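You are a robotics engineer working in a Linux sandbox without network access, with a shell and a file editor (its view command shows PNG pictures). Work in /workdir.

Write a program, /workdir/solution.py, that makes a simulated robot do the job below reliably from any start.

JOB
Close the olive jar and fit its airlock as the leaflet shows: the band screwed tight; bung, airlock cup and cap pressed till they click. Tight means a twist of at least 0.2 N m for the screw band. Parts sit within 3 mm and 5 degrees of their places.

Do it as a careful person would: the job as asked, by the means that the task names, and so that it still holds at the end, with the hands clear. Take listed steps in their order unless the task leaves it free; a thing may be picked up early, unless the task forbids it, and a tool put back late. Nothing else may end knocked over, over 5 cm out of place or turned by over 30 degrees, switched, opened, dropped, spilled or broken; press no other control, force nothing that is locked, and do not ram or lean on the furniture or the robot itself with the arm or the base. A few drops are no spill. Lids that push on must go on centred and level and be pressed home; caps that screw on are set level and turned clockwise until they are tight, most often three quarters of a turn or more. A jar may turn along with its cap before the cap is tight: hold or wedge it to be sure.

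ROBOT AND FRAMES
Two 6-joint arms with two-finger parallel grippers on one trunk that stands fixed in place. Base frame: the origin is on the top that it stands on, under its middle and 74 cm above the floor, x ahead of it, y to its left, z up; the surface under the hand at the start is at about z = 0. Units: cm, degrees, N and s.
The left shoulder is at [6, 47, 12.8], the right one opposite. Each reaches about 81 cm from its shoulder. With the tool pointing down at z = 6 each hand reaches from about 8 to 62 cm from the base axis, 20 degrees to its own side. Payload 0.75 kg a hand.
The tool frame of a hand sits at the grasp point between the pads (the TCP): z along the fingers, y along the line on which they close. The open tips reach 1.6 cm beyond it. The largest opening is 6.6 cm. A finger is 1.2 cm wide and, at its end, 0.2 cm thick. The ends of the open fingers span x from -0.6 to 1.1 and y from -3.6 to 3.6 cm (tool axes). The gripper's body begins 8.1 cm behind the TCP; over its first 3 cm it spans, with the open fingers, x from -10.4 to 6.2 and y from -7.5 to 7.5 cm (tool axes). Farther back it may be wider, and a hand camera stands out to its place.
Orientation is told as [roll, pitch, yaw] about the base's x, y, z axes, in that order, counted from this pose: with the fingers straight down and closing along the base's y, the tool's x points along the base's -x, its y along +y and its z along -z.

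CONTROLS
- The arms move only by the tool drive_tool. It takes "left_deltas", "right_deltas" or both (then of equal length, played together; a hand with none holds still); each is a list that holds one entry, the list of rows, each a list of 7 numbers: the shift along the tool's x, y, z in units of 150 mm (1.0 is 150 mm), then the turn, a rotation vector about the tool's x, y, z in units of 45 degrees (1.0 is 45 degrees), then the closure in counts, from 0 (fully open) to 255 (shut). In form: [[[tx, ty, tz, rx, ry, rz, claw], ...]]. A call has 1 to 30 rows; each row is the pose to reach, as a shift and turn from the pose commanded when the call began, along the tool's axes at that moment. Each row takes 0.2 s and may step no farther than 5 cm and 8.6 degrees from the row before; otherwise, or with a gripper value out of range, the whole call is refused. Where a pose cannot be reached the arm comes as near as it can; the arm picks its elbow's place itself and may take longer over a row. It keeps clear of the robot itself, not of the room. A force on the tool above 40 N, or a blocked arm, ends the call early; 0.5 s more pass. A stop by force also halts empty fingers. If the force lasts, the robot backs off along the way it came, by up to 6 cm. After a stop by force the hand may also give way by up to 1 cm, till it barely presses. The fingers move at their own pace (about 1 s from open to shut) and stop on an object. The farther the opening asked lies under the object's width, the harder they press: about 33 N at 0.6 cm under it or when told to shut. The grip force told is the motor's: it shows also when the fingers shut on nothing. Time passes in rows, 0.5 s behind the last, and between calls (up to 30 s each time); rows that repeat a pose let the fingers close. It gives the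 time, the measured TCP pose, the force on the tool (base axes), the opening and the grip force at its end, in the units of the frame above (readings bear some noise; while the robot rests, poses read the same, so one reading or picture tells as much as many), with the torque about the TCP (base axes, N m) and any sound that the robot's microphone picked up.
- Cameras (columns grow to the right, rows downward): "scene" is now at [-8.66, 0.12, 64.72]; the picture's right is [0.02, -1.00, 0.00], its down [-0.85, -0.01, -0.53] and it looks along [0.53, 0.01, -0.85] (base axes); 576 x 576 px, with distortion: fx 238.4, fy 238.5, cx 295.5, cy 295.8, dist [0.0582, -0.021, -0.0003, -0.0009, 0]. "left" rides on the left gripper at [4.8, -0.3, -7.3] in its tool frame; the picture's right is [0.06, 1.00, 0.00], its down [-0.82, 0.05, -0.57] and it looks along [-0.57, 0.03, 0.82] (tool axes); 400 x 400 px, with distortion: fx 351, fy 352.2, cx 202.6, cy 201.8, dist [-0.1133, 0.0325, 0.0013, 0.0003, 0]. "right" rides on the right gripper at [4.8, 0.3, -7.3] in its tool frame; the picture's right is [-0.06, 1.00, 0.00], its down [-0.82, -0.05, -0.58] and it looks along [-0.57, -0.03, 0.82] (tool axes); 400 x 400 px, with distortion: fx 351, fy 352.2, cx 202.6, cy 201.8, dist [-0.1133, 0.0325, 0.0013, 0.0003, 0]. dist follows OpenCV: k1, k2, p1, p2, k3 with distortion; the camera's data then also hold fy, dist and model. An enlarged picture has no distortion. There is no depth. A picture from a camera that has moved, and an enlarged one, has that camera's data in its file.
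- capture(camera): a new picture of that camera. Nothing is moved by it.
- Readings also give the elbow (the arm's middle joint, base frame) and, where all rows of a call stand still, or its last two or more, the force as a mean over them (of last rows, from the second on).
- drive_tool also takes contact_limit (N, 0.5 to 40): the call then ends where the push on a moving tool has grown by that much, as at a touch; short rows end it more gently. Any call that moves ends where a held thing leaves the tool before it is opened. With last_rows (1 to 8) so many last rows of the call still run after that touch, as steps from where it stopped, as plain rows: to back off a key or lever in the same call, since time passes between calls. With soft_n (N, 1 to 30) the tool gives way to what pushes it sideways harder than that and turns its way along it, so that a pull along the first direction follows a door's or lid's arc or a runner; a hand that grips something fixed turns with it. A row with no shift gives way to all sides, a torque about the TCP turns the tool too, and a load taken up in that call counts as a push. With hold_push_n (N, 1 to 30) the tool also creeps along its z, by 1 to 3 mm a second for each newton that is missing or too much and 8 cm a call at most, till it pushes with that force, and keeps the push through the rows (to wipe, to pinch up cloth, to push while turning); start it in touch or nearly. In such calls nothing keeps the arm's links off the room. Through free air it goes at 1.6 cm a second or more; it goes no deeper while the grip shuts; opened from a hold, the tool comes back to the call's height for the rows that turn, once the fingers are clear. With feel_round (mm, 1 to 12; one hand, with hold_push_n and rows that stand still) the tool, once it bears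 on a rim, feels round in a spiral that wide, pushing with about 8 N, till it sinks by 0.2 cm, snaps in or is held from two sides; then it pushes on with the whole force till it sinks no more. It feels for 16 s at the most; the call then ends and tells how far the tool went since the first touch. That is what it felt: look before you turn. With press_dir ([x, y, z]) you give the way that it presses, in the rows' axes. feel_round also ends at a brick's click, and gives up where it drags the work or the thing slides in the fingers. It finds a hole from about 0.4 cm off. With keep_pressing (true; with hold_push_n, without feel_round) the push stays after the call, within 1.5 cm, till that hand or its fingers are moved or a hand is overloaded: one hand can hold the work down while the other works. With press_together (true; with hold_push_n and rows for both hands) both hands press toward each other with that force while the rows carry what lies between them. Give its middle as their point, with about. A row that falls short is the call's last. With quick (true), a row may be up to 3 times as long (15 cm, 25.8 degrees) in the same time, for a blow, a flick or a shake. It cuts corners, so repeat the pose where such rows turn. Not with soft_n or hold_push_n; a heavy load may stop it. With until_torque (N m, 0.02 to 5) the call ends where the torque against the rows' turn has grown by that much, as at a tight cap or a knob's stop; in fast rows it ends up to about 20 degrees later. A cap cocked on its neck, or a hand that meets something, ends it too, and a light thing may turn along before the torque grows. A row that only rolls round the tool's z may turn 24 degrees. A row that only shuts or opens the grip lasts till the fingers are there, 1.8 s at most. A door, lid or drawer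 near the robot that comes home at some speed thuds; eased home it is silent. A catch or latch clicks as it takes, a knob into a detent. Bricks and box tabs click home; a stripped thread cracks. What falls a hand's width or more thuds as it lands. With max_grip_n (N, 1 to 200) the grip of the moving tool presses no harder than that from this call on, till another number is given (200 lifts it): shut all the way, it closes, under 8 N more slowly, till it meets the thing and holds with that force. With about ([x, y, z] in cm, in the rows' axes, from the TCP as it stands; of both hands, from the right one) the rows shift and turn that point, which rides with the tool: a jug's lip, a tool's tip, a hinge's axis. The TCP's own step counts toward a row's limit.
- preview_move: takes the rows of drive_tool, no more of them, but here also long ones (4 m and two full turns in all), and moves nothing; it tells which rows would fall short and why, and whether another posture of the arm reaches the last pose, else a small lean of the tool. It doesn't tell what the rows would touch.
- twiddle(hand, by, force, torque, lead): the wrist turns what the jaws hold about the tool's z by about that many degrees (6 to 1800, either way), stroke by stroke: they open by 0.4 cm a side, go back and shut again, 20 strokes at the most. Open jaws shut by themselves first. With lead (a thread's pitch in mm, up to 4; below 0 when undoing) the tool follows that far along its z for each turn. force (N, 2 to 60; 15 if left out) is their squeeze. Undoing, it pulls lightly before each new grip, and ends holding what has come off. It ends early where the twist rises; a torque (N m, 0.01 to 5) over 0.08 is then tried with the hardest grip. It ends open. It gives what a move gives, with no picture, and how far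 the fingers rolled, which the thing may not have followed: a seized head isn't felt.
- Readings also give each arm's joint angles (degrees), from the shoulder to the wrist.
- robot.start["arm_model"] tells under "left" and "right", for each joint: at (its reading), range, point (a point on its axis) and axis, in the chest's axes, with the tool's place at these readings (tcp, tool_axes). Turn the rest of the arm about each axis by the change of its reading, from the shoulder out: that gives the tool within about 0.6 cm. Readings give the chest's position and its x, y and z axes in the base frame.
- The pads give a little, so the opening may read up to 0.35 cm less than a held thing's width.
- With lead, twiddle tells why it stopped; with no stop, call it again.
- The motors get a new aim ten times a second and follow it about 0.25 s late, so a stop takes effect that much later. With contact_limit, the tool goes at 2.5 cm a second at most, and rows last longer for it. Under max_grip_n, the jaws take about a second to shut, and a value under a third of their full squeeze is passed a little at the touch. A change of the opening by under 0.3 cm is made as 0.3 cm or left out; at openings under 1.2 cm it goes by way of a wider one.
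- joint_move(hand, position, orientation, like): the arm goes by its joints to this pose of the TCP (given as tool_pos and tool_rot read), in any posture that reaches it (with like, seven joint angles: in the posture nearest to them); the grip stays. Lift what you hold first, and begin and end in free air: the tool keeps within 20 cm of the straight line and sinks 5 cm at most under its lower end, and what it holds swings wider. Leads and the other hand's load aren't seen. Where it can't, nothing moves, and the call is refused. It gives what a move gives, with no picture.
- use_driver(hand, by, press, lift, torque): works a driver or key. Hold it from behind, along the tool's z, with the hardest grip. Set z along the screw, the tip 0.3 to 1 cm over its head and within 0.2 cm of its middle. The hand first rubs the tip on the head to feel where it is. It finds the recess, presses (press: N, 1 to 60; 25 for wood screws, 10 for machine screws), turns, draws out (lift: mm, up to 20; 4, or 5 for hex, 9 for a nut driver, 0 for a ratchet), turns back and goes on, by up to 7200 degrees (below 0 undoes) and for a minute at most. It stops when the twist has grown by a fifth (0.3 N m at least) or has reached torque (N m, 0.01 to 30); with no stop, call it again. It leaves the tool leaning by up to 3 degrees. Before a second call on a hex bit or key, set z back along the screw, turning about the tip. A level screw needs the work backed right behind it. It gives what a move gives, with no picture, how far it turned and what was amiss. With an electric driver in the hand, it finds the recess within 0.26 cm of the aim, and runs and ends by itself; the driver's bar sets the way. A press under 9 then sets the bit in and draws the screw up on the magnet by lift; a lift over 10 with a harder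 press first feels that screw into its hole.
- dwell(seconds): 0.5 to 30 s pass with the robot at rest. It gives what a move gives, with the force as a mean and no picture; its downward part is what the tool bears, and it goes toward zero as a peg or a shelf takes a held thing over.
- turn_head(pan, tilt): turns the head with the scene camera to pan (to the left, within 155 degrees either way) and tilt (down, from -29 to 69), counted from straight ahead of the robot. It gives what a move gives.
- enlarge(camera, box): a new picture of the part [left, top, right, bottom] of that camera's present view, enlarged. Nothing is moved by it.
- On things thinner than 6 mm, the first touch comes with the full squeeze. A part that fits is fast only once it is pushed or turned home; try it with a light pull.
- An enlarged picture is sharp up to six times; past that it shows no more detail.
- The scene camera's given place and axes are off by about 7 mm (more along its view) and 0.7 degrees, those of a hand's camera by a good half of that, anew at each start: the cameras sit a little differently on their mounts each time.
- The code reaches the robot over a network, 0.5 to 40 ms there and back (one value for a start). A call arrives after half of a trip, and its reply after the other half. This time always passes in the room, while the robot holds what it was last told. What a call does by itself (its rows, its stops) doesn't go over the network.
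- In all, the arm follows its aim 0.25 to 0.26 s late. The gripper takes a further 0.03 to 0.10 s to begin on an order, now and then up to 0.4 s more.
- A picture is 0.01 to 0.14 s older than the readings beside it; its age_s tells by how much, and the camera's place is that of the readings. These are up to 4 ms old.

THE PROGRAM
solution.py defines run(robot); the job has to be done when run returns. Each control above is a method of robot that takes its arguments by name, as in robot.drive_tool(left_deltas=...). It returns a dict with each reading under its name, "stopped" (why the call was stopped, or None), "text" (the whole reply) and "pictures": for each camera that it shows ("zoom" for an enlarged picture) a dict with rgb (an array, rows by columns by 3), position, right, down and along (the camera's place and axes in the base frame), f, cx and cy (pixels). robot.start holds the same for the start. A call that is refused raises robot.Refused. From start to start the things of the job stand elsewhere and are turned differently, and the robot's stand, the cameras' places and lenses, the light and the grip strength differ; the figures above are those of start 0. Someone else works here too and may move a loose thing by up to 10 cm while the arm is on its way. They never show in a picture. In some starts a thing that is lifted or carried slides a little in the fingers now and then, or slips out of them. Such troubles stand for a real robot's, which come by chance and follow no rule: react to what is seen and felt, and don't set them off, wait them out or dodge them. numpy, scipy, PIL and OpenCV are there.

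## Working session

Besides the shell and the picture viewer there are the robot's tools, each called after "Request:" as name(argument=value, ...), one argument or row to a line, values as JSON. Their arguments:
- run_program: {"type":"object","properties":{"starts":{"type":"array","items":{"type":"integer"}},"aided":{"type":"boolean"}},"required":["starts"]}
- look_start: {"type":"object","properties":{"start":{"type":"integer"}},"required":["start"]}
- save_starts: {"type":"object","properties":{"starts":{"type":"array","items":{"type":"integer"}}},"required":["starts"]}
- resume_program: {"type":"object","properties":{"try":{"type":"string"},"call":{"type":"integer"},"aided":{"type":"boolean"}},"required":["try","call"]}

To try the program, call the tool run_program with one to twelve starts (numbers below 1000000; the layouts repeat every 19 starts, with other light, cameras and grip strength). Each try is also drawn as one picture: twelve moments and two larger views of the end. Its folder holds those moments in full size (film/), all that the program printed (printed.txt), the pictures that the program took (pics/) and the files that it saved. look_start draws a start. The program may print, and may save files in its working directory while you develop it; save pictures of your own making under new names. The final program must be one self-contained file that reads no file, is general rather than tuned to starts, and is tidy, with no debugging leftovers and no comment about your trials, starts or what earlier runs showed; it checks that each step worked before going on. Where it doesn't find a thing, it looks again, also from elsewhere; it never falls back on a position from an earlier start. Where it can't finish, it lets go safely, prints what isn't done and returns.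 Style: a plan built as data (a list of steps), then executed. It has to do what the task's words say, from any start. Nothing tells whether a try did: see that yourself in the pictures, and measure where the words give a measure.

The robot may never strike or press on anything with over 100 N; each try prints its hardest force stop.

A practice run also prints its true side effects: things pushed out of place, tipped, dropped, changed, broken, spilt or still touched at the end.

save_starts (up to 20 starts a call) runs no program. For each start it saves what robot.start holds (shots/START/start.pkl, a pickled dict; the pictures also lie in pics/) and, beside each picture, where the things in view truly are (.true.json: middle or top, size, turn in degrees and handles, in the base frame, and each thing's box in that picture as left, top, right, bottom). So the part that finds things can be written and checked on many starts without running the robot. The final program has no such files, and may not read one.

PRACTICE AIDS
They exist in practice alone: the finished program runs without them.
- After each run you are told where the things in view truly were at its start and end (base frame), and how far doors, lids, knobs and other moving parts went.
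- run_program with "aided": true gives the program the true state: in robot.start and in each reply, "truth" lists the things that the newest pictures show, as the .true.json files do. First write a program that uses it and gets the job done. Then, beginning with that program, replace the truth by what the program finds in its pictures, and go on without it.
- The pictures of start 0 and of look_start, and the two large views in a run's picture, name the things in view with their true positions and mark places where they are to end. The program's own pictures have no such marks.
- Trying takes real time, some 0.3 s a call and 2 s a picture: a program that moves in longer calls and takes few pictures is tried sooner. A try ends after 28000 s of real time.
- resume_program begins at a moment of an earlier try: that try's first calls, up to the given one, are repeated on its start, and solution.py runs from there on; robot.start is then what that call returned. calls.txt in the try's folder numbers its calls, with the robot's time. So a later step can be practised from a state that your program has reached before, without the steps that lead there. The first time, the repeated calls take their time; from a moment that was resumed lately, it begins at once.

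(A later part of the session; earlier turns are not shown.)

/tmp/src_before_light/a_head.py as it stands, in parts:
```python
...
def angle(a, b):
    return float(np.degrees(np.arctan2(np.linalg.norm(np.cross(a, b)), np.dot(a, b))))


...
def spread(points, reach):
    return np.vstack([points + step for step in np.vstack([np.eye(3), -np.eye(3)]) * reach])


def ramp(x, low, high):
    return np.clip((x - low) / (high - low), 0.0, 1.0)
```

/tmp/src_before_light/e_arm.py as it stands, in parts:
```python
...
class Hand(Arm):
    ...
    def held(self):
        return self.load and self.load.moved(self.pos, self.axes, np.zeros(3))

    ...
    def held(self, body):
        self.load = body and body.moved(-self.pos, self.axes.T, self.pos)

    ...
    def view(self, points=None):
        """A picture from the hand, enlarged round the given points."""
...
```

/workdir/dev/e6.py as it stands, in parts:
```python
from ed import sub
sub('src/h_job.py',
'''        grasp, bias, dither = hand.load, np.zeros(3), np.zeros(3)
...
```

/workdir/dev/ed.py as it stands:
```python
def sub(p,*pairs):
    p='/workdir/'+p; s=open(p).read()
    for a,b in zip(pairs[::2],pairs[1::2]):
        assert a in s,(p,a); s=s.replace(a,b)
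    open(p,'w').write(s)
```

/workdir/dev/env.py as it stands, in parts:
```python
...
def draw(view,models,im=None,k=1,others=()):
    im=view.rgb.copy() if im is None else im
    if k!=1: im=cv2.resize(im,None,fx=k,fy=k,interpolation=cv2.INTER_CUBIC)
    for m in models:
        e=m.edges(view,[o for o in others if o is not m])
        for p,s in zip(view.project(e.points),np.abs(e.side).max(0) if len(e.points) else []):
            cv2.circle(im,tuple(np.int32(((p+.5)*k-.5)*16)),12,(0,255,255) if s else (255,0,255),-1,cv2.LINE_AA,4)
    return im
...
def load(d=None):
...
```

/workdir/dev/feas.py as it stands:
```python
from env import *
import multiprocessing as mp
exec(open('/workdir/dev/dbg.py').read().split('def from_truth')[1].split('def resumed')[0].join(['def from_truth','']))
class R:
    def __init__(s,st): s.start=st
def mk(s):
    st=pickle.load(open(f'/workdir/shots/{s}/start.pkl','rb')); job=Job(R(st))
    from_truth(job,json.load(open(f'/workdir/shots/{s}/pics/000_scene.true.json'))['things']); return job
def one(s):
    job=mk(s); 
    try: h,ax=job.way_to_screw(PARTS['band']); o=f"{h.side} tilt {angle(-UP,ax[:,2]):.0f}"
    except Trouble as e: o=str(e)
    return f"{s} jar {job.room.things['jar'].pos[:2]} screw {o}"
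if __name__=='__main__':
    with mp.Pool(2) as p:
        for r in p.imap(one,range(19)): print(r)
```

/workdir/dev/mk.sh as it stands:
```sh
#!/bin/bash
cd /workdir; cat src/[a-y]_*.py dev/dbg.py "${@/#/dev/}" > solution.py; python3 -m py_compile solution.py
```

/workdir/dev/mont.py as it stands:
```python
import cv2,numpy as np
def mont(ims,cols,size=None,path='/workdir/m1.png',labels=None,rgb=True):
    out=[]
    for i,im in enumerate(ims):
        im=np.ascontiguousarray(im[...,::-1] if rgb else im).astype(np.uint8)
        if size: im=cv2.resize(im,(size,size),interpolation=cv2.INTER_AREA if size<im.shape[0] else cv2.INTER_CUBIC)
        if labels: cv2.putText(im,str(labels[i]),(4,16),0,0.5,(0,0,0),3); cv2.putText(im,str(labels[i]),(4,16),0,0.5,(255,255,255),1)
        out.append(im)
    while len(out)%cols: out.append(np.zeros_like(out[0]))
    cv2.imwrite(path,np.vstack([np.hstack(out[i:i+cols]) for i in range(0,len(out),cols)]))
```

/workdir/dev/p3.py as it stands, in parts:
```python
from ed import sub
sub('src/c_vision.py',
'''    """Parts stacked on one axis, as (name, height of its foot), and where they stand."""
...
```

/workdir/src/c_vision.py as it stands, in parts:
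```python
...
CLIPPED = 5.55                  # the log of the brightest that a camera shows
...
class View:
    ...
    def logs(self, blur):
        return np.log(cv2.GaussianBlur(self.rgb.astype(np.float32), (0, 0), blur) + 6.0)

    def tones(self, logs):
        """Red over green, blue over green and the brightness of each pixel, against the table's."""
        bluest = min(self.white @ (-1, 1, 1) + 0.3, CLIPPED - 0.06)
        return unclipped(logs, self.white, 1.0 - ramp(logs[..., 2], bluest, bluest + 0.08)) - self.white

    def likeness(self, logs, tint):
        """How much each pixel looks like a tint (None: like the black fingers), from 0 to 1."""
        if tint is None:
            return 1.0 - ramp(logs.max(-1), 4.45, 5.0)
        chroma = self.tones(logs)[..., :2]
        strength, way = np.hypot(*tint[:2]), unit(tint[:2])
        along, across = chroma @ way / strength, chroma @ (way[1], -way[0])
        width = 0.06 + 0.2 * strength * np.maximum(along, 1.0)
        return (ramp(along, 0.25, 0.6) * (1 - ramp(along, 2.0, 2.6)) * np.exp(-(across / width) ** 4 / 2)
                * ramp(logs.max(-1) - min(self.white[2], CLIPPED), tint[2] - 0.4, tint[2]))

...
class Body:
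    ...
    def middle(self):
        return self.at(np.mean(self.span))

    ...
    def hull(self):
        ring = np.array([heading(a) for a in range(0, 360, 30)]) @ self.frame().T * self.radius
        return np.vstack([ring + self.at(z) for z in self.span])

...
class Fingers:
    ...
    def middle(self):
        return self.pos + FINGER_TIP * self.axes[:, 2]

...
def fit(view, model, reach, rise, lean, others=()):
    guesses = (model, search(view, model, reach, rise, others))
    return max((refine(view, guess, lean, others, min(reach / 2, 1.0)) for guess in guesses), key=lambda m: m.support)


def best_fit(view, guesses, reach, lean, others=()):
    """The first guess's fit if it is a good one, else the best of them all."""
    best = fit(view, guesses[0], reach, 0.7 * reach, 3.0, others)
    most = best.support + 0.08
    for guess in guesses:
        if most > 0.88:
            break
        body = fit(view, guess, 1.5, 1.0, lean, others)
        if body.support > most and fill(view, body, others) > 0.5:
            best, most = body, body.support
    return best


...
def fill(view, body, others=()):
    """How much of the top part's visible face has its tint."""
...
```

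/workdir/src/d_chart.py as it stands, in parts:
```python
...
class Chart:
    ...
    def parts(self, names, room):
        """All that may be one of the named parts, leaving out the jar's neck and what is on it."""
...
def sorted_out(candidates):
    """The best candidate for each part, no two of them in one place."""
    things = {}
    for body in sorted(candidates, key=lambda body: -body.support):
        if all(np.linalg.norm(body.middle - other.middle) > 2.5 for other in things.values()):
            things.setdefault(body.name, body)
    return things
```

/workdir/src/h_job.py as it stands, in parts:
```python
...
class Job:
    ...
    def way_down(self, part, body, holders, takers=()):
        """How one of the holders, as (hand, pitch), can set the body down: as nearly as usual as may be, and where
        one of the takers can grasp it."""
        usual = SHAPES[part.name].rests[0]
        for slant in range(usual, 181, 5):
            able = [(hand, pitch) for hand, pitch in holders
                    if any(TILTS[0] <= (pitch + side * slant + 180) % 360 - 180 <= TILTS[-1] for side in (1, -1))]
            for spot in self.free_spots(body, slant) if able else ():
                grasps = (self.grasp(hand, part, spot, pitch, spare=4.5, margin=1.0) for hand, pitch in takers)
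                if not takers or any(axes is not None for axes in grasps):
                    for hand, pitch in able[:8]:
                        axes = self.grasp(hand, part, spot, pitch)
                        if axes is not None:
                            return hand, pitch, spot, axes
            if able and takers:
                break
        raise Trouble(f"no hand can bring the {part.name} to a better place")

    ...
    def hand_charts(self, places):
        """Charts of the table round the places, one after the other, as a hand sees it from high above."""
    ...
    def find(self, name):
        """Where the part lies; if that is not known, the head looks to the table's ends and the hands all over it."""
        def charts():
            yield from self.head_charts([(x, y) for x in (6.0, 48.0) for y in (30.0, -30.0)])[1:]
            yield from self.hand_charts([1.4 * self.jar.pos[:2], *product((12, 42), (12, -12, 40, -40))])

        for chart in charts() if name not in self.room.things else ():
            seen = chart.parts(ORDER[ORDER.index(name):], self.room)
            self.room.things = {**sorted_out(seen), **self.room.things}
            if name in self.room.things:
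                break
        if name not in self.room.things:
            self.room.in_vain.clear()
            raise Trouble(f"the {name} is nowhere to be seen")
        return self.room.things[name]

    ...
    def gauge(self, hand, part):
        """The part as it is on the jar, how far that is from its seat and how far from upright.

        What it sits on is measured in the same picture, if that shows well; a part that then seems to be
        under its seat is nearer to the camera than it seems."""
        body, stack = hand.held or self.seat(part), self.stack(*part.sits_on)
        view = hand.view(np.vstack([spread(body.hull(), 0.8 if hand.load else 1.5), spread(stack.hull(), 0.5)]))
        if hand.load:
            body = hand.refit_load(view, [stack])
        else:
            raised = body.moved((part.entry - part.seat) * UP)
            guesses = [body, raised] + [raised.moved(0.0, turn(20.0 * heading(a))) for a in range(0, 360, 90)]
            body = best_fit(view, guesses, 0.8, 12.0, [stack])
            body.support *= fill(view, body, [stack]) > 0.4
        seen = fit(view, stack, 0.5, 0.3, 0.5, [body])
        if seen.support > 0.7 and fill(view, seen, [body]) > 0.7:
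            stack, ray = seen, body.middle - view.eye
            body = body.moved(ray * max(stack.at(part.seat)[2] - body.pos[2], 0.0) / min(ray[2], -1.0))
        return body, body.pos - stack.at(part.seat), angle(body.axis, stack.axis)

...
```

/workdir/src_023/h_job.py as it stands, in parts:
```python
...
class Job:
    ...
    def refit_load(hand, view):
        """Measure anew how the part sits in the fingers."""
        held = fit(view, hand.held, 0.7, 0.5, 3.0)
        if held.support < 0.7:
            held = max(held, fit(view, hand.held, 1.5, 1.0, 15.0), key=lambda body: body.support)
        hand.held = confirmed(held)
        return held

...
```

View /workdir/m1.png

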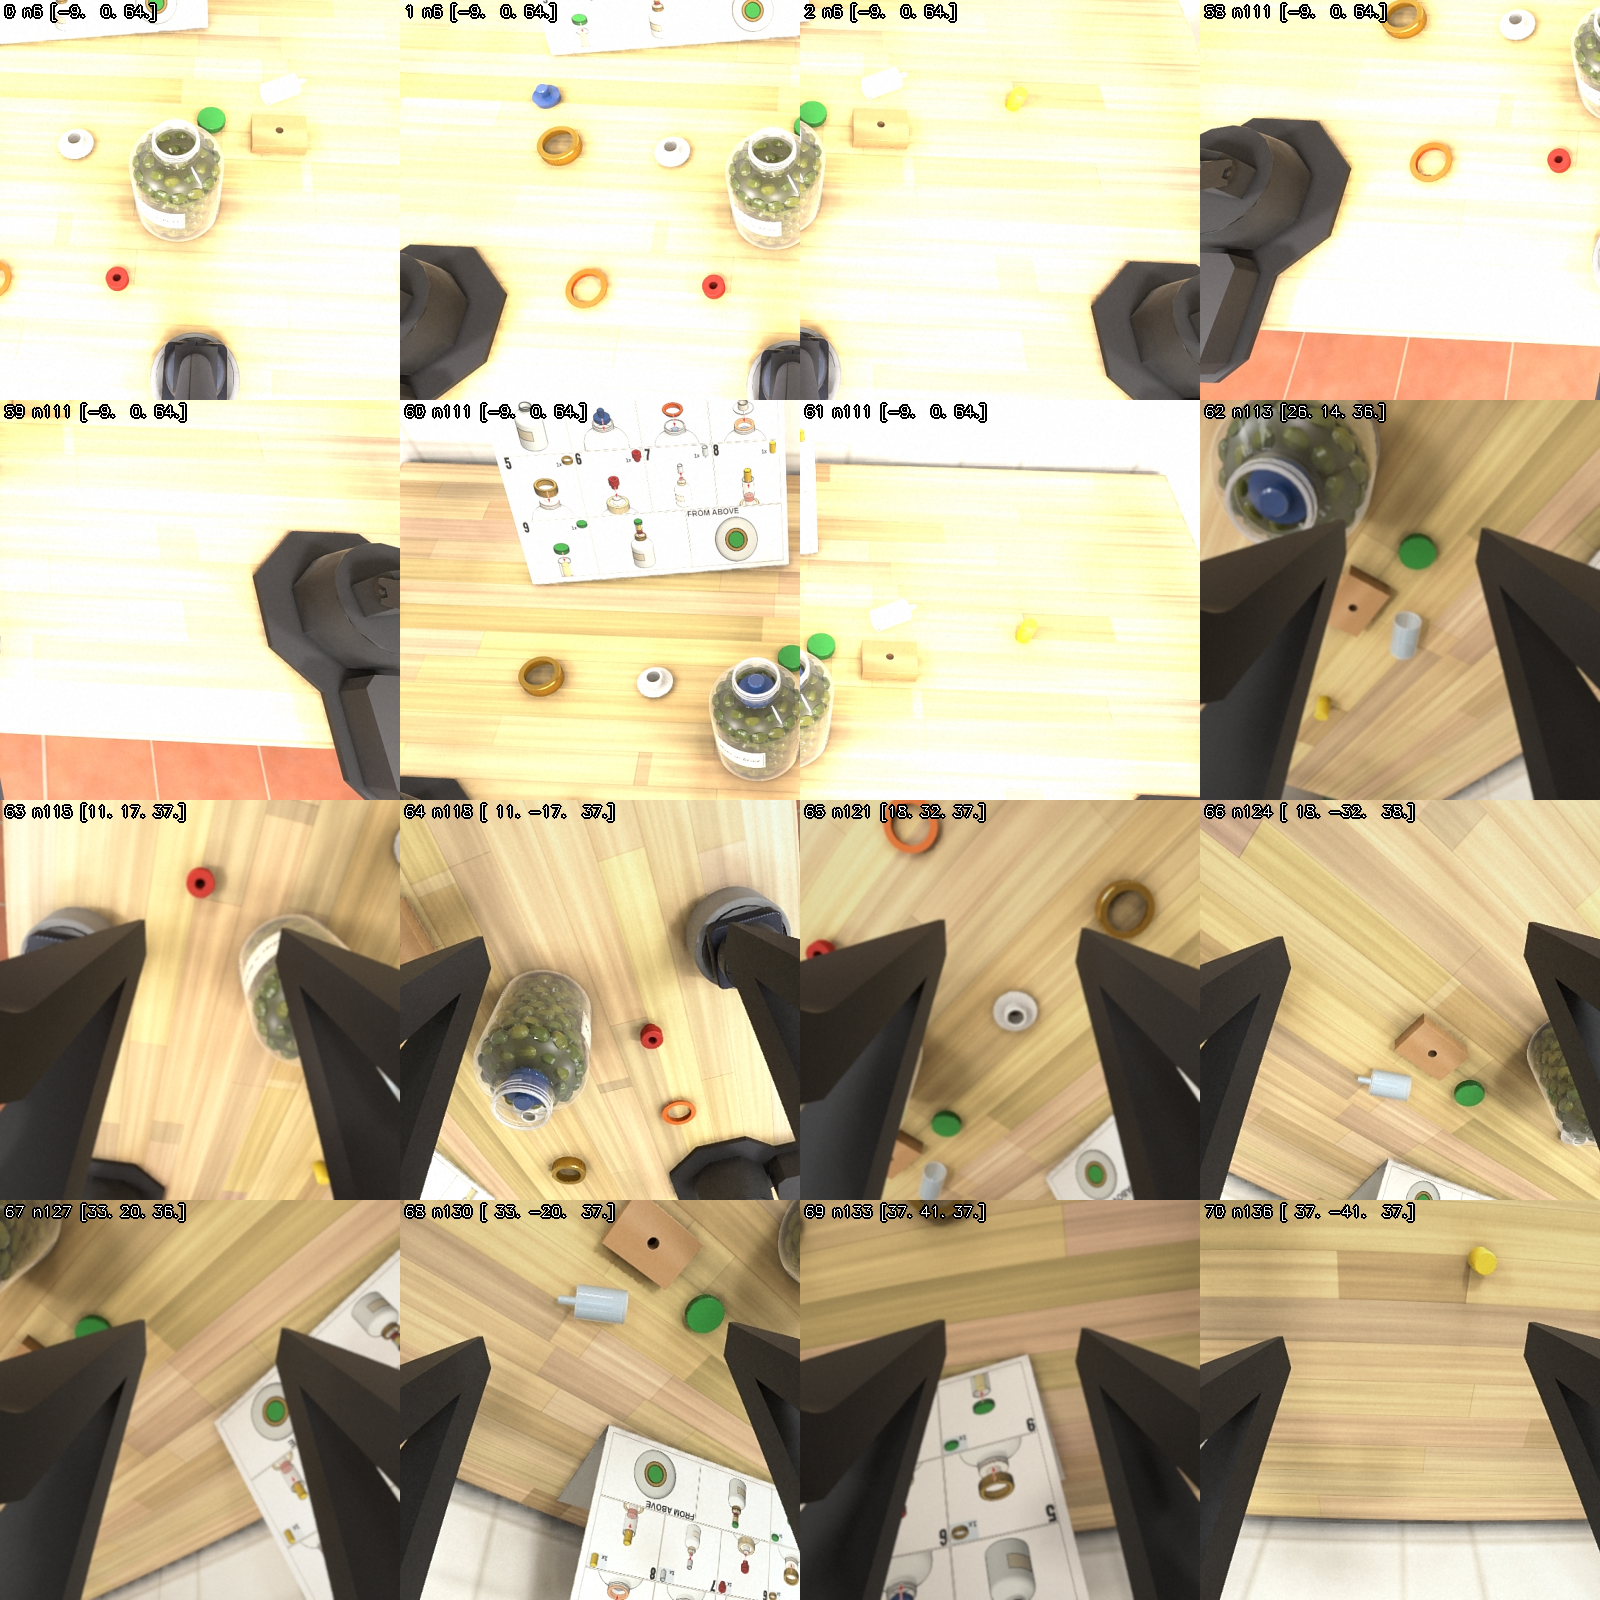

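```bash
cd /workdir; rm -rf /tmp/src_066; cp -r src /tmp/src_066; cat > /tmp/e1.py <<'E'
from ed import sub
sub('src/c_vision.py',
'''    """The first guess's fit if it is a good one, else the best of them all."""
''','''    """The first guess's fit if it is a good one, else the best of them all; a wide swing needs more support."""
''',
'''        if body.support > most and fill(view, body, others) > 0.5:
            best, most = body, body.support
''','''        merit = body.support - 0.008 * max(angle(body.axis, guesses[0].axis) - 25.0, 0.0)
        if merit > most and fill(view, body, others) > 0.5:
            best, most = body, merit
''',
'''        chroma = self.tones(logs)[..., :2]
        strength, way''','''        chroma = self.tones(logs)[..., :2]
        if tint[0] > 0.0 > tint[1]:
            missing_red = np.maximum(chroma[..., 1] * tint[0] / tint[1] - chroma[..., 0], 0.0)
            chroma[..., 0] += ramp(logs[..., 0], CLIPPED - 0.05, CLIPPED) * missing_red
        strength, way''')
sub('src/h_job.py',
'''        for slant in range(usual, 181, 5):
''','''        for slant in sorted(range(0, 181, 5), key=lambda degrees: abs(degrees - usual - 1)):
''',
'''        """Where the part lies; if that is not known, the head looks to the table's ends and the hands all over it."""
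''','''        """Where the part lies; if that is not known, the head looks to the table's ends and the hands all over it.

        What turns up in such a search is charted once more from above."""
''',
'''            if name in self.room.things:
                break
        if name not in''','''            if name in self.room.things:
                above = next(self.hand_charts([self.room.things[name].middle[:2]]))
                self.room.things.update(sorted_out(above.parts([name], self.room)))
                break
        if name not in''',
'''            if hand.load:
                pitch = round(''','''            if hand.load:
                with suppress(Trouble):
                    hand.refit_load(hand.view(spread(hand.held.hull(), 2.0)))
                pitch = round(''')
E
PYTHONPATH=dev python3 /tmp/e1.py; cd dev; cat l4.py; time python3 l4.py '066*'
```

```text
"""offline survey on the first pictures of stored runs"""
from env import *
from feas import mk
from multiprocessing import Pool
import os
def pic(p):
    j=json.load(open(p[:-4]+'.json')); j['rgb']=cv2.imread(p)[...,::-1].copy(); return j
def first(d):
    fs=sorted(glob.glob(d+'/pics/*.png'))
    for i,f in enumerate(fs):
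        if f.endswith('scene.png') and '/000_' not in f and len(fs)>i+3 and all(g.endswith('zoom.png') for g in fs[i+1:i+4]): return fs[i:i+4] if i<5 else None
def one(d):
    s=int(d.split('start')[-1]); fs=first(d)
    if not fs: return None
    job=mk(s%19); T=truth(s); job.room.things={}; job.room.stack_top=16.5
    queue=[pic(f) for f in fs]; job.link.picture=lambda *a: queue.pop(0); job.park=lambda h:None; job.hand_charts=lambda p:()
    try: job.survey()
    except Trouble as t: return f'{s} NO JAR'
    out=[]
    for n in ['jar']+ORDER:
        b=job.room.things.get(n)
        if b is None: out.append(f'MISSING {n}'); continue
        e=sideways(b.middle-T[n]['centre'])
        if e>2.5 or (n!='jar' and b.upset) or b.support<0.72: out.append(f'{n} e{e:.1f} s{b.slant:.0f} {b.support:.2f}')
    fx=job.room.fixtures
    if not any(abs(f[2]-4.6)<.01 for f in fx): out.append('NOHOLDER')
    lf=fx[fx[:,2]==1.5]
    if not len(lf): out.append('NOLEAFLET')
    elif 'leaflet' in T and sideways(lf[:,:2].mean(0)-T['leaflet']['centre'][:2])>4: out.append(f"leaflet off {sideways(lf[:,:2].mean(0)-T['leaflet']['centre'][:2]):.0f}")
    return f"{s} min {min(b.support for b in job.room.things.values()):.2f} jar {job.jar.support:.2f} "+' | '.join(out)
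if __name__=='__main__':
    ds={}
    for pat in sys.argv[1:]:
        for d in sorted(glob.glob(f'/workdir/runs/{pat}')): ds[d.split('start')[-1]]=d
    with Pool(2) as p:
        for r in p.imap(one,ds.values()):
            if r: print(r,flush=True)
106 min 0.88 jar 0.88 MISSING band | NOHOLDER
124 min 0.90 jar 0.94 NOHOLDER
149 min 0.91 jar 0.93 MISSING lid
156 min 0.90 jar 0.90 MISSING lid
160 min 0.85 jar 0.85 cup e3.0 s90 0.85
165 min 0.75 jar 0.75 
186 min 0.91 jar 0.91 
187 min 0.88 jar 0.93 MISSING lid | NOHOLDER
196 min 0.92 jar 0.92 leaflet off 7
242 min 0.87 jar 0.87 
293 min 0.86 jar 0.93 
63 min 0.81 jar 0.98 MISSING float | NOHOLDER
real	1m46.794s
user	3m18.224s
sys	0m1.742s
```

```bash
cd /workdir; grep -n "TROUBLE\|STOP\|SURVEY\|JAR" runs/066_start165/log.txt | cut -c1-220 | head -40; echo; grep -v "fit#\|TRUE" runs/066_start293/log.txt | grep -n " put \| relay\| take \| screw \| click \| centre \| flatten \|TROUBLE" | cut -c1-100 | tr '\n' ';'; echo; grep -n "TROUBLE" runs/066_start242/log.txt
```

```text
2:[3 6]    TRUE JAR [41.7, 5.1, 8.3, 17.0, 0]
3:[6 6] SURVEY jar[41.45  6.64]s0:0.75 float[ 35.84 -20.58]s0:0.97 lid[25.91  2.72]s0:0.97 bung[ 53.96 -18.94]s0:0.97 band[30.58 41.66]s0:0.94 weight[19.75 -6.05]s0:0.93 cap[ 16.15 -22.17]s0:0.93 cup[26.14 17.03]s90:0.92
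6:[13 39]    TRUE JAR [40.9, 5.6, 8.3, 17.0, 0]
7:[16 39] SURVEY jar[40.99  6.84]s0:0.74 float[ 35.85 -20.58]s0:0.97 lid[25.91  2.72]s0:0.97 bung[ 53.96 -18.93]s0:0.97 band[30.58 41.65]s0:0.94 weight[19.75 -6.04]s0:0.93 cap[ 16.17 -22.17]s0:0.93 cup[26.14 17.03]s90:0.
115:[114 234]    TRUE weight [ 0.  -0.1 14.4] tilt 0; seal [ 0.  -0.1 16.3] tilt 0; lid [ 0.1 -0.1 17.2] tilt 0; JAR [41.0, 5.6, 8.3, 17.0, 0]
164:[165 325] TROUBLE the left arm does not reach its goal
167:[173 333] SURVEY jar[41.    6.73]s0:0.71 float[ 35.84 -20.58]s0:0.97 bung[ 53.96 -18.93]s0:0.97 cap[ 16.16 -22.17]s0:0.93 cup[26.17 17.01]s90:0.92 fix 142
182:[196 390]    TRUE weight [ 0.  -0.1 14.4] tilt 0; lid [ 0.2 -0.1 17.2] tilt 0; band [ 0.   0.  16.7] tilt 0 yaw -38.0; JAR [40.9, 5.6, 8.3, 17.0, 0]
193:[217 441] STOP stopped in row 23 (left hand): the torque grew by the amount asked; the commanded pose is now the measured one
199:[228 467] STOP stopped in row 30 (left hand): the torque grew by the amount asked; the commanded pose is now the measured one
206:[245 500]    TRUE band [ 0.   0.  16.3] tilt 0 yaw 44.0; JAR [40.9, 5.6, 8.3, 16.0, 0]
210:[249 515] STOP stopped in row 30 (left hand): the torque grew by the amount asked; the commanded pose is now the measured one
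212:[258 530]    TRUE band [ 0.   0.  16.2] tilt 0 yaw -51.0; JAR [40.8, 5.6, 8.3, 16.0, 0]
216:[262 540] STOP stopped in row 15 (left hand): the torque grew by the amount asked; the commanded pose is now the measured one
222:[273 558] STOP stopped in row 7 (left hand): the torque grew by the amount asked; the commanded pose is now the measured one
337:[371 748] STOP stopped in row 15 (left hand): the force on the tool passed its limit at 40 N (the readings are from after the stop); the commanded pose is now the measured one
339:[371 748] TROUBLE the left arm stopped in row 15 (left hand): the force on the tool passed its limit at 40 N (the readings are from after the stop); the commanded pose is now the measured one
347:[379 755] SURVEY jar[40.55  7.14]s0:0.67 float[ 35.84 -20.58]s0:0.97 cap[ 16.16 -22.17]s0:0.93 cup[26.16 17.02]s90:0.90 fix 142
416:[423 845] STOP stopped in row 8 (left hand): the force on the tool changed by as much as was asked; the commanded pose now lies on the row's line, as far along as the tool got
543:[481 950] TROUBLE the left arm does not reach its goal
550:[486 966] STOP stopped in row 8 (left hand): the force on the tool changed by as much as was asked; the commanded pose now lies on the row's line, as far along as the tool got
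555:[493 971] SURVEY jar[40.32  6.92]s0:0.69 float[ 35.85 -20.58]s0:0.97 cap[ 16.17 -22.17]s0:0.93 cup[35.98 26.66]s90:0.87 fix 142
657:[553 1095] STOP stopped in row 8 (right hand): the force on the tool changed by as much as was asked; the commanded pose now lies on the row's line, as far along as the tool got

3:[7 2] put weight;4:[7 2] take right weight;15:[58 115] put seal;16:[58 115] take left seal;24:[101 194] flatten seal;32:[126 235] put lid;33:[126 235] take left lid;41:[159 300] put band;42:[159 300] relay;43:[159 300] take left band;46:[172 337] take right band;54:[218 419] screw band;78:[324 615] put bung;79:[324 615] take right bung;87:[359 678] click bung;92:[376 706] put cup;93:[376 706] relay;94:[376 706] take right cup;97:[389 735] take right cup;105:[427 814] click cup;113:[445 843] put float;114:[445 843] take right float;122:[490 919] centre float;136:[572 1023] put cap;137:[572 1023] take right cap;145:[605 1072] click cap;
57:[37 84] TROUBLE the seal is not where it was expected
63:[50 127] TROUBLE the seal is not where it was expected
101:[92 215] TROUBLE the seal is not where it was expected
112:[135 344] TROUBLE the seal is nowhere to be seen
131:[157 383] TROUBLE the seal is not where it was expected
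155:[184 435] TROUBLE the lid is not where it was expected
```

```bash
cd /workdir; sed -n 40,160p runs/066_start242/log.txt | cut -c1-200
```

```text
[28 64]   fit#30 jar moved [ 0.03  0.05 -0.03] turn [ 0.1   0.16 -0.  ] at [22.26  5.06 -0.12] sup 0.68 fill 0.90 rel [-0.16 -0.    0.  ]
[28 64] GAUGE weight held [-0.14  0.06  0.05] slant 0.1 sup 0.83 w 1.65
[31 68] in_place weight
[31 68] come_over weight
[33 70]    TRUE weight [-0.2  0.1 14.4] tilt 0
[33 70]   fit#31 weight moved [-0.15  0.02 -0.14] turn [-0.    0.38  0.  ] at [22.13  5.   12.85] sup 0.80 fill 0.93 rel [ 0.24 -0.02 -0.  ]
[33 70]   fit#32 weight moved [-0.15  0.02 -0.14] turn [-0.01  0.38  0.  ] at [22.13  5.   12.85] sup 0.80 fill 0.93 rel [ 0.24 -0.02 -0.  ]
[33 70]   fit#33 weight moved [-0.    0.09 -0.22] turn [ 6.69  6.81 -0.  ] at [22.13  5.23 16.21] sup 0.63 fill 0.59 rel [ 2.09 -2.14 -0.23]
[33 70]   fit#34 weight moved [ 0.02  0.08 -0.18] turn [-5.81  9.3   3.38] at [22.08  5.38 16.29] sup 0.67 fill 0.58 rel [ 3.02 -4.34 -0.73]
[33 70]   fit#35 weight moved [-0.46  0.55 -0.75] turn [ 4.45  2.72 -1.62] at [21.31  5.63 15.77] sup 0.50 fill 0.63 rel [ 7.08 -1.97 -1.28]
[33 70]   fit#36 weight moved [-0.33  0.92 -0.58] turn [-1.33 -2.41  0.88] at [22.01  5.42 15.92] sup 0.35 fill 0.60 rel [-0.44  5.38 -1.11]
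[33 70]   fit#37 weight moved [-0.55  1.07  0.66] turn [-9.85 -1.22 -3.58] at [22.2   5.8  17.18] sup 0.61 fill 0.55 rel [-6.07  2.31 -1.44]
[33 70]   fit#38 jar moved [ 0.01 -0.   -0.04] turn [ 0.32  0.09 -0.  ] at [22.27  5.07 -0.13] sup 0.68 fill 0.93 rel [-0.16  0.01  0.  ]
[33 70] GAUGE weight free [-0.15  0.02 -0.14] slant 0.4 sup 0.80 w 2.26
[33 70] put seal
[33 70] take left seal
[36 84]   fit#39 seal moved [ 1.16 -0.33 -0.17] turn [ 0.64 -5.69  0.  ] at [ 4.4  33.92 -0.17] sup 0.36 fill 0.32 
[37 84] TROUBLE the seal is not where it was expected
[37 84] start_afresh 1
[46 97] SURVEY jar[21.47  6.23]s0:0.84 bung[35.09  1.37]s0:0.98 float[ 27.19 -22.52]s0:0.98 lid[ 7.95 11.69]s0:0.96 cap[ 13.57 -15.59]s0:0.95 seal[ 3.2  34.25]s0:0.95 band[43.35 13.64]s0:0.93 cup[49.8
[46 97] put seal
[46 97] take left seal
[49 127]   fit#44 seal moved [ 1.14 -0.25 -0.25] turn [ 1.59 -5.82  0.  ] at [ 4.38 34.01 -0.25] sup 0.37 fill 0.32 
[50 127] TROUBLE the seal is not where it was expected
[50 127] start_afresh 1
[59 140] SURVEY jar[21.48  6.23]s0:0.86 bung[35.1   1.36]s0:0.99 float[ 27.19 -22.52]s0:0.97 lid[ 7.95 11.69]s0:0.96 seal[ 3.2  34.25]s0:0.95 cap[ 13.57 -15.59]s0:0.95 band[43.35 13.66]s0:0.94 cup[49.
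[59 140] put seal
[59 140] take left seal
[62 169]   fit#49 seal moved [ 1.15 -0.57  0.36] turn [-0.27  1.77  0.  ] at [ 4.34 33.68  0.36] sup 0.90 fill 0.25 
[64 171]   fit#50 seal moved [-0.06 -0.07 -0.02] turn [-0.08  0.31 -0.  ] at [ 4.47 33.63  0.29] sup 0.95 fill 0.48 
[68 176]   fit#51 seal moved [-0.07  0.18  0.04] turn [ 0.42 -0.69 -0.02] at [ 4.32 34.5   4.8 ] sup 0.98 fill 0.44 
[68 176] approach left seal
[71 185]    TRUE seal [-6.6  1.9 26.1] tilt 4
[71 185]   fit#52 seal moved [ 0.01 -0.04 -0.03] turn [-0.17  0.08  0.  ] at [15.67  6.96 25.43] sup 1.00 fill 0.66 
[71 185]   fit#53 jar moved [0.25 0.15 0.16] turn [ 1.05 -1.99  0.  ] at [23.11  5.43  0.08] sup 0.80 fill 0.71 rel [-6.56  2.    0.02]
[71 185] align left seal
[73 188]    TRUE seal [ 0.2 -0.1 18.8] tilt 1
[73 188]   fit#54 seal moved [0.01 0.01 0.01] turn [-0.08 -0.1   0.  ] at [22.34  4.98 18.31] sup 0.99 fill 0.71 
[73 188]   fit#55 jar moved [ 0.05  0.2  -0.06] turn [-0.53 -0.12  0.  ] at [22.24  4.97 -0.09] sup 0.52 fill 0.90 rel [ 0.14 -0.16  0.  ]
[75 192]    TRUE seal [ 0.   0.1 17.3] tilt 1
[75 192]   fit#56 seal moved [-0.04  0.01 -0.01] turn [ 0.03 -0.04  0.  ] at [22.12  5.18 16.83] sup 0.98 fill 0.59 
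[75 192]   fit#57 jar moved [-0.06  0.04  0.07] turn [-0.    0.01  0.  ] at [22.14  5.2  -0.03] sup 0.41 fill 0.92 rel [-0.02 -0.02  0.  ]
[76 194] bear 0.96 6.0 went [ 0.02 -0.1  -0.76] F [2.6, -5.3, 16.3]
[77 194]    TRUE seal [ 0.   0.  16.7] tilt 3
[77 194]   fit#58 seal moved [0.   0.03 0.1 ] turn [-0.6   2.42 -0.02] at [22.13  5.11 16.16] sup 0.98 fill 0.70 rel [ 0.57  0.33 -0.01]
[77 194]   fit#59 jar moved [ 0.   -0.06 -0.17] turn [-0.15  0.06  0.  ] at [22.12  5.09 -0.2 ] sup 0.47 fill 0.87 rel [-0.01 -0.02  0.  ]
[77 194] GAUGE seal held [-0.01 -0.09  0.29] slant 2.2 sup 0.98 w 0.61
[80 198] in_place seal
[80 198] come_over seal
[82 200]   fit#60 seal moved [-0.01 -0.05  0.31] turn [-0.7  2.1  0. ] at [22.12  5.15 16.18] sup 0.99 fill 0.57 rel [ 0.61  0.25 -0.01]
[82 200]   fit#61 jar moved [ 0.02 -0.07 -0.14] turn [-0.06 -0.01  0.  ] at [22.16  5.11 -0.17] sup 0.61 fill 0.85 rel [-0.04  0.02  0.  ]
[82 200] GAUGE seal free [-0.02 -0.05  0.31] slant 2.2 sup 0.99 w 1.42
[82 200] flatten seal
[82 200] come_over seal
[83 202] press left 4.2 12.0
[87 208]   fit#62 seal moved [ 0.04 -0.13  0.29] turn [-0.66  2.02  0.  ] at [22.17  5.06 16.16] sup 1.00 fill 0.59 
[88 210] bear 1.41 12.0 went [-0.07  0.08 -1.44] F [5.1, -10.8, 18.1]
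[92 215]    TRUE seal [ 0.   0.1 16.3] tilt 0
[92 215]   fit#63 seal moved [ 0.01 -0.07 -0.08] turn [ 0.72 -0.08  0.  ] at [22.15  5.13 15.79] sup 0.99 fill 0.40 rel [-0.03 -0.13 -0.  ]
[92 215]   fit#64 jar moved [0. 0. 0.] turn [0. 0. 0.] at [22.14  5.2  -0.03] sup 0.00 fill 0.22 rel [ 0.01 -0.07  0.  ]
[92 215] GAUGE seal free [ 0.01 -0.07 -0.08] slant 0.7 sup 0.00 w 4.21
[92 215] TROUBLE the seal is not where it was expected
[92 215] start_afresh 2
[100 222] SURVEY jar[21.59  6.23]s0:0.92 bung[35.09  1.38]s0:0.98 float[ 27.19 -22.52]s0:0.97 lid[ 7.95 11.69]s0:0.96 cap[ 13.57 -15.59]s0:0.95 band[43.35 13.64]s0:0.93 cup[49.92 -6.12]s90:0.90 fix 14
[100 222] put seal
[100 222] in_place seal
[100 222] come_over seal
[102 242]   fit#68 jar+seal moved [ 0.01 -0.13 -0.13] turn [ 0.02  0.01 -0.  ] at [22.15  5.07 -0.16] sup 0.95 fill 0.42 
[104 245]   fit#69 jar+seal moved [ 0.1   0.02 -0.02] turn [ 0.01  0.01 -0.  ] at [22.24  5.08 -0.18] sup 0.96 fill 0.42 
[105 245]   fit#70 seal moved [-0.01  0.02  0.05] turn [ 0.48  0.24 -0.  ] at [22.23  5.1  15.77] sup 0.95 fill 0.34 rel [ 0.08 -0.16 -0.  ]
[105 245]   fit#71 jar moved [-0.04  0.18 -0.32] turn [-0.09  0.06  0.  ] at [22.19  5.23 -0.5 ] sup 0.46 fill 0.65 rel [ 0.03 -0.15  0.  ]
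[105 245] GAUGE seal free [-0.01  0.02  0.05] slant 0.5 sup 0.00 w 4.81
[135 344] TROUBLE the seal is nowhere to be seen
[135 344] start_afresh 1
[143 350] SURVEY jar[21.59  6.23]s0:0.92 bung[35.09  1.38]s0:0.98 float[ 27.19 -22.53]s0:0.97 lid[ 7.95 11.69]s0:0.96 cap[ 13.57 -15.59]s0:0.94 band[43.35 13.66]s0:0.93 cup[49.85 -6.1 ]s90:0.88 fix 14
[143 350] put seal
[143 350] in_place seal
[143 350] come_over seal
[145 368]   fit#88 jar+seal moved [-0.1  -0.03  0.01] turn [ 0.02  0.01 -0.  ] at [22.15  5.05 -0.17] sup 0.97 fill 0.36 
[147 370]   fit#89 jar+seal moved [0.07 0.03 0.03] turn [ 0.01  0.01 -0.  ] at [22.22  5.08 -0.14] sup 0.98 fill 0.65 
[148 370]   fit#90 seal moved [-0.    0.01  0.03] turn [ 0.46  0.27 -0.  ] at [22.22  5.08 15.79] sup 0.97 fill 0.53 rel [ 0.08 -0.14 -0.  ]
[148 370]   fit#91 jar moved [-0.26  0.34  0.23] turn [-0.08 -0.05  0.  ] at [21.98  5.39  0.09] sup 0.68 fill 0.39 rel [ 0.25 -0.33  0.  ]
[148 370] GAUGE seal free [-0.01  0.01  0.03] slant 0.5 sup 0.97 w 4.81
[148 370] flatten seal
[148 370] come_over seal
[149 373] press left 4.2 12.0
[152 376]   fit#92 seal moved [-0.01  0.03  0.  ] turn [ 0.41  0.24 -0.  ] at [22.21  5.1  15.77] sup 0.97 fill 0.42 
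[153 379] bear 1.85 12.0 went [-0.02  0.   -1.62] F [3.9, -6.0, 19.9]
[157 383]   fit#93 seal moved [-0.01  0.05 -0.  ] turn [ 0.45  0.2  -0.  ] at [22.21  5.12 15.76] sup 0.95 fill 0.28 rel [ 0.07 -0.17 -0.  ]
[157 383]   fit#94 jar moved [-0.04  0.21 -0.33] turn [-0.06  0.04  0.  ] at [22.17  5.26 -0.47] sup 0.35 fill 0.64 rel [ 0.03 -0.16  0.  ]
[157 383] GAUGE seal free [-0.01  0.05 -0.  ] slant 0.5 sup 0.00 w 4.21
[157 383] TROUBLE the seal is not where it was expected
[157 383] start_afresh 2
[165 390] SURVEY jar[21.58  6.23]s0:0.92 bung[35.09  1.38]s0:0.99 float[ 27.19 -22.53]s0:0.98 lid[ 7.95 11.69]s0:0.96 cap[ 13.57 -15.59]s0:0.94 band[43.35 13.66]s0:0.93 cup[49.93 -6.02]s90:0.91 fix 14
[165 390] put seal
[165 390] in_place seal
[165 390] come_over seal
[167 409]   fit#98 jar+seal moved [-0.1  -0.03 -0.02] turn [ 0.01  0.   -0.  ] at [22.12  5.05 -0.16] sup 0.97 fill 0.28 
[169 412]   fit#99 jar+seal moved [ 0.12  0.03 -0.02] turn [ 0.01  0.01 -0.  ] at [22.25  5.07 -0.18] sup 0.94 fill 0.38 
[170 412]   fit#100 seal moved [-0.02  0.01  0.06] turn [ 0.45  0.21 -0.  ] at [22.23  5.08 15.78] sup 0.96 fill 0.49 rel [ 0.08 -0.13 -0.  ]
[170 412]   fit#101 jar moved [ 0.23  0.23 -0.06] turn [-0.02 -0.03  0.  ] at [22.48  5.29 -0.24] sup 0.22 fill 0.67 rel [-0.24 -0.22  0.  ]
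[170 412] GAUGE seal free [-0.02  0.01  0.06] slant 0.5 sup 0.96 w 4.81
[170 412] flatten seal
[170 412] come_over seal
[171 415] press left 4.2 12.0
[174 418]   fit#102 seal moved [-0.02  0.01  0.06] turn [ 0.42  0.24 -0.  ] at [22.23  5.09 15.77] sup 0.96 fill 0.63 
[175 420] bear 1.69 12.0 went [-0.03  0.03 -1.48] F [3.1, -7.6, 20.3]
[179 425]   fit#103 seal moved [-0.04  0.03  0.07] turn [ 0.44  0.16 -0.  ] at [22.21  5.1  15.78] sup 0.96 fill 0.48 rel [ 0.09 -0.15 -0.  ]
[179 425]   fit#104 jar moved [-0.08  0.19 -0.25] turn [-0.06  0.04  0.  ] at [22.16  5.24 -0.44] sup 0.34 fill 0.68 rel [ 0.04 -0.16  0.  ]
[179 425] GAUGE seal free [-0.04  0.03  0.07] slant 0.5 sup 0.96 w 4.21
[179 425] put lid
[179 425] take left lid
[181 432]   fit#105 lid moved [ 1.22 -1.27 -0.28] turn [ 0.74  0.12 -0.  ] at [ 9.17 10.44 -0.28] sup 0.91 fill 0.94 
[181 432]   fit#106 lid moved [ 0.03  0.04 -0.83] turn [ 1.58 -1.51 -0.02] at [ 9.17 10.41  1.09] sup 0.81 fill 0.93 
[184 435]   fit#108 lid moved [-0.47 -0.96  0.24] turn [ 0.09 -0.03  0.  ] at [8.71 9.36 0.01] sup 0.03 fill 0.22 
[184 435] TROUBLE the lid is not where it was expected
[184 435] start_afresh 3
[192 442] SURVEY jar[21.6   6.23]s0:0.91 bung[35.1   1.36]s0:0.99 float[ 27.19 -22.52]s0:0.97 lid[ 4.2  20.97]s0:0.95 cap[ 13.57 -15.59]s0:0.95 band[43.35 13.64]s0:0.94 cup[49.92 -6.15]s90:0.88 fix 14
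[192 442] put lid
[192 442] take left lid
[194 463]   fit#112 lid moved [ 1.17 -1.43 -0.22] turn [-0.    0.04  0.  ] at [ 5.37 19.54 -0.22] sup 0.78 fill 0.93 
```

```bash
cd /workdir/dev; python3 - <<'E'
from env import *
S=load('/workdir/runs/066_start242')
ims=[];lab=[]
for i in (39,44,49,50,51,63,70,93):
    s=S[i]; b=fit(s['view'],s['guess'],*s['args'],s['others'])
    print(i,f"{s['body'].support:.2f} -> {b.support:.2f} fill {fill(s['view'],b,s['others']):.2f}", b.pos-s['body'].pos)
    ims.append(draw(s['view'],[b])); lab.append(str(i))
mont(ims,4,400,labels=lab)
E
```

```text
39 0.36 -> 0.37 fill 0.36 [ 0. -0.  0.]
44 0.37 -> 0.92 fill 0.28 [-0.01 -0.34  0.58]
49 0.90 -> 0.90 fill 0.27 [-0.  0. -0.]
50 0.95 -> 0.96 fill 0.56 [-0. -0. -0.]
51 0.98 -> 0.98 fill 0.55 [-0. -0.  0.]
63 0.99 -> 0.99 fill 0.93 [ 0. -0. -0.]
70 0.95 -> 0.95 fill 0.94 [-0.  0.  0.]
93 0.95 -> 0.96 fill 0.94 [-0.  0.  0.]
```

View /workdir/m1.png

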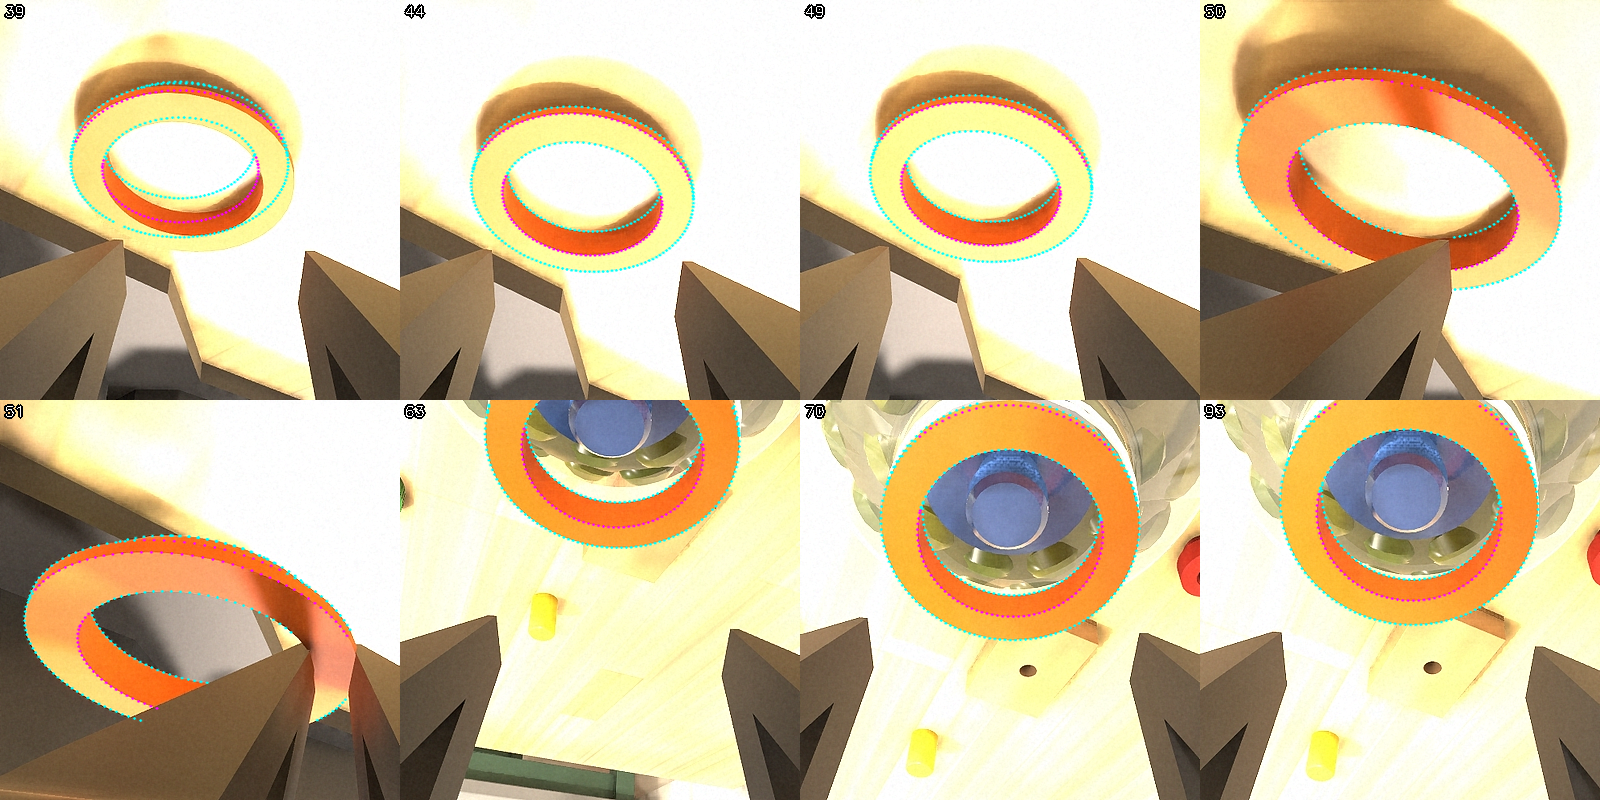

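```bash
cd /workdir/dev; time python3 l4.py '054*' '052*' '051*'; cat full.py; cd ..; dev/mk.sh full.py; awk 'length>120{print FILENAME": "FNR}' src/*.py
```

```text
51 min 0.87 jar 0.87 
62 min 0.93 jar 0.95 MISSING cup
63 min 0.83 jar 0.98 MISSING float | NOHOLDER
64 min 0.85 jar 0.85 
65 min 0.88 jar 0.88 
66 min 0.84 jar 0.84 
67 min 0.90 jar 0.91 
70 min 0.85 jar 0.89 
76 min 0.83 jar 0.83 
83 min 0.69 jar 0.69 jar e2.5 s0 0.69 | bung e2.7 s0 0.97 | float e3.1 s0 0.92 | leaflet off 5
89 min 0.83 jar 0.83 
95 min 0.82 jar 0.82 
50 min 0.89 jar 0.92 
52 min 0.90 jar 0.90 
53 min 0.82 jar 0.82 leaflet off 4
54 min 0.87 jar 0.87 MISSING lid
55 min 0.87 jar 0.87 MISSING band | leaflet off 10
56 min 0.88 jar 0.90 
57 min 0.84 jar 0.84 
58 min 0.89 jar 0.89 MISSING cap
59 min 0.90 jar 0.94 
60 min 0.86 jar 0.86 
61 min 0.72 jar 0.79 
38 min 0.73 jar 0.87 
39 min 0.73 jar 0.89 cup e2.6 s90 0.73 | MISSING cap
40 min 0.90 jar 0.93 
41 min 0.88 jar 0.88 
42 min 0.69 jar 0.89 lid e1.6 s0 0.69
43 min 0.86 jar 0.94 
44 min 0.86 jar 0.95 
45 min 0.85 jar 0.85 leaflet off 5
46 min 0.90 jar 0.94 
47 min 0.85 jar 0.87 cup e3.8 s90 0.85 | leaflet off 5
48 min 0.91 jar 0.91 
49 min 0.92 jar 0.92 MISSING band | bung e3.0 s0 0.96
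_run=run
def run(robot):
    try: _run(robot)
    except Exception: pr(traceback.format_exc()); print(traceback.format_exc()[-300:])
    finally: dump()
real	4m47.555s
user	9m14.558s
sys	0m5.895s
```

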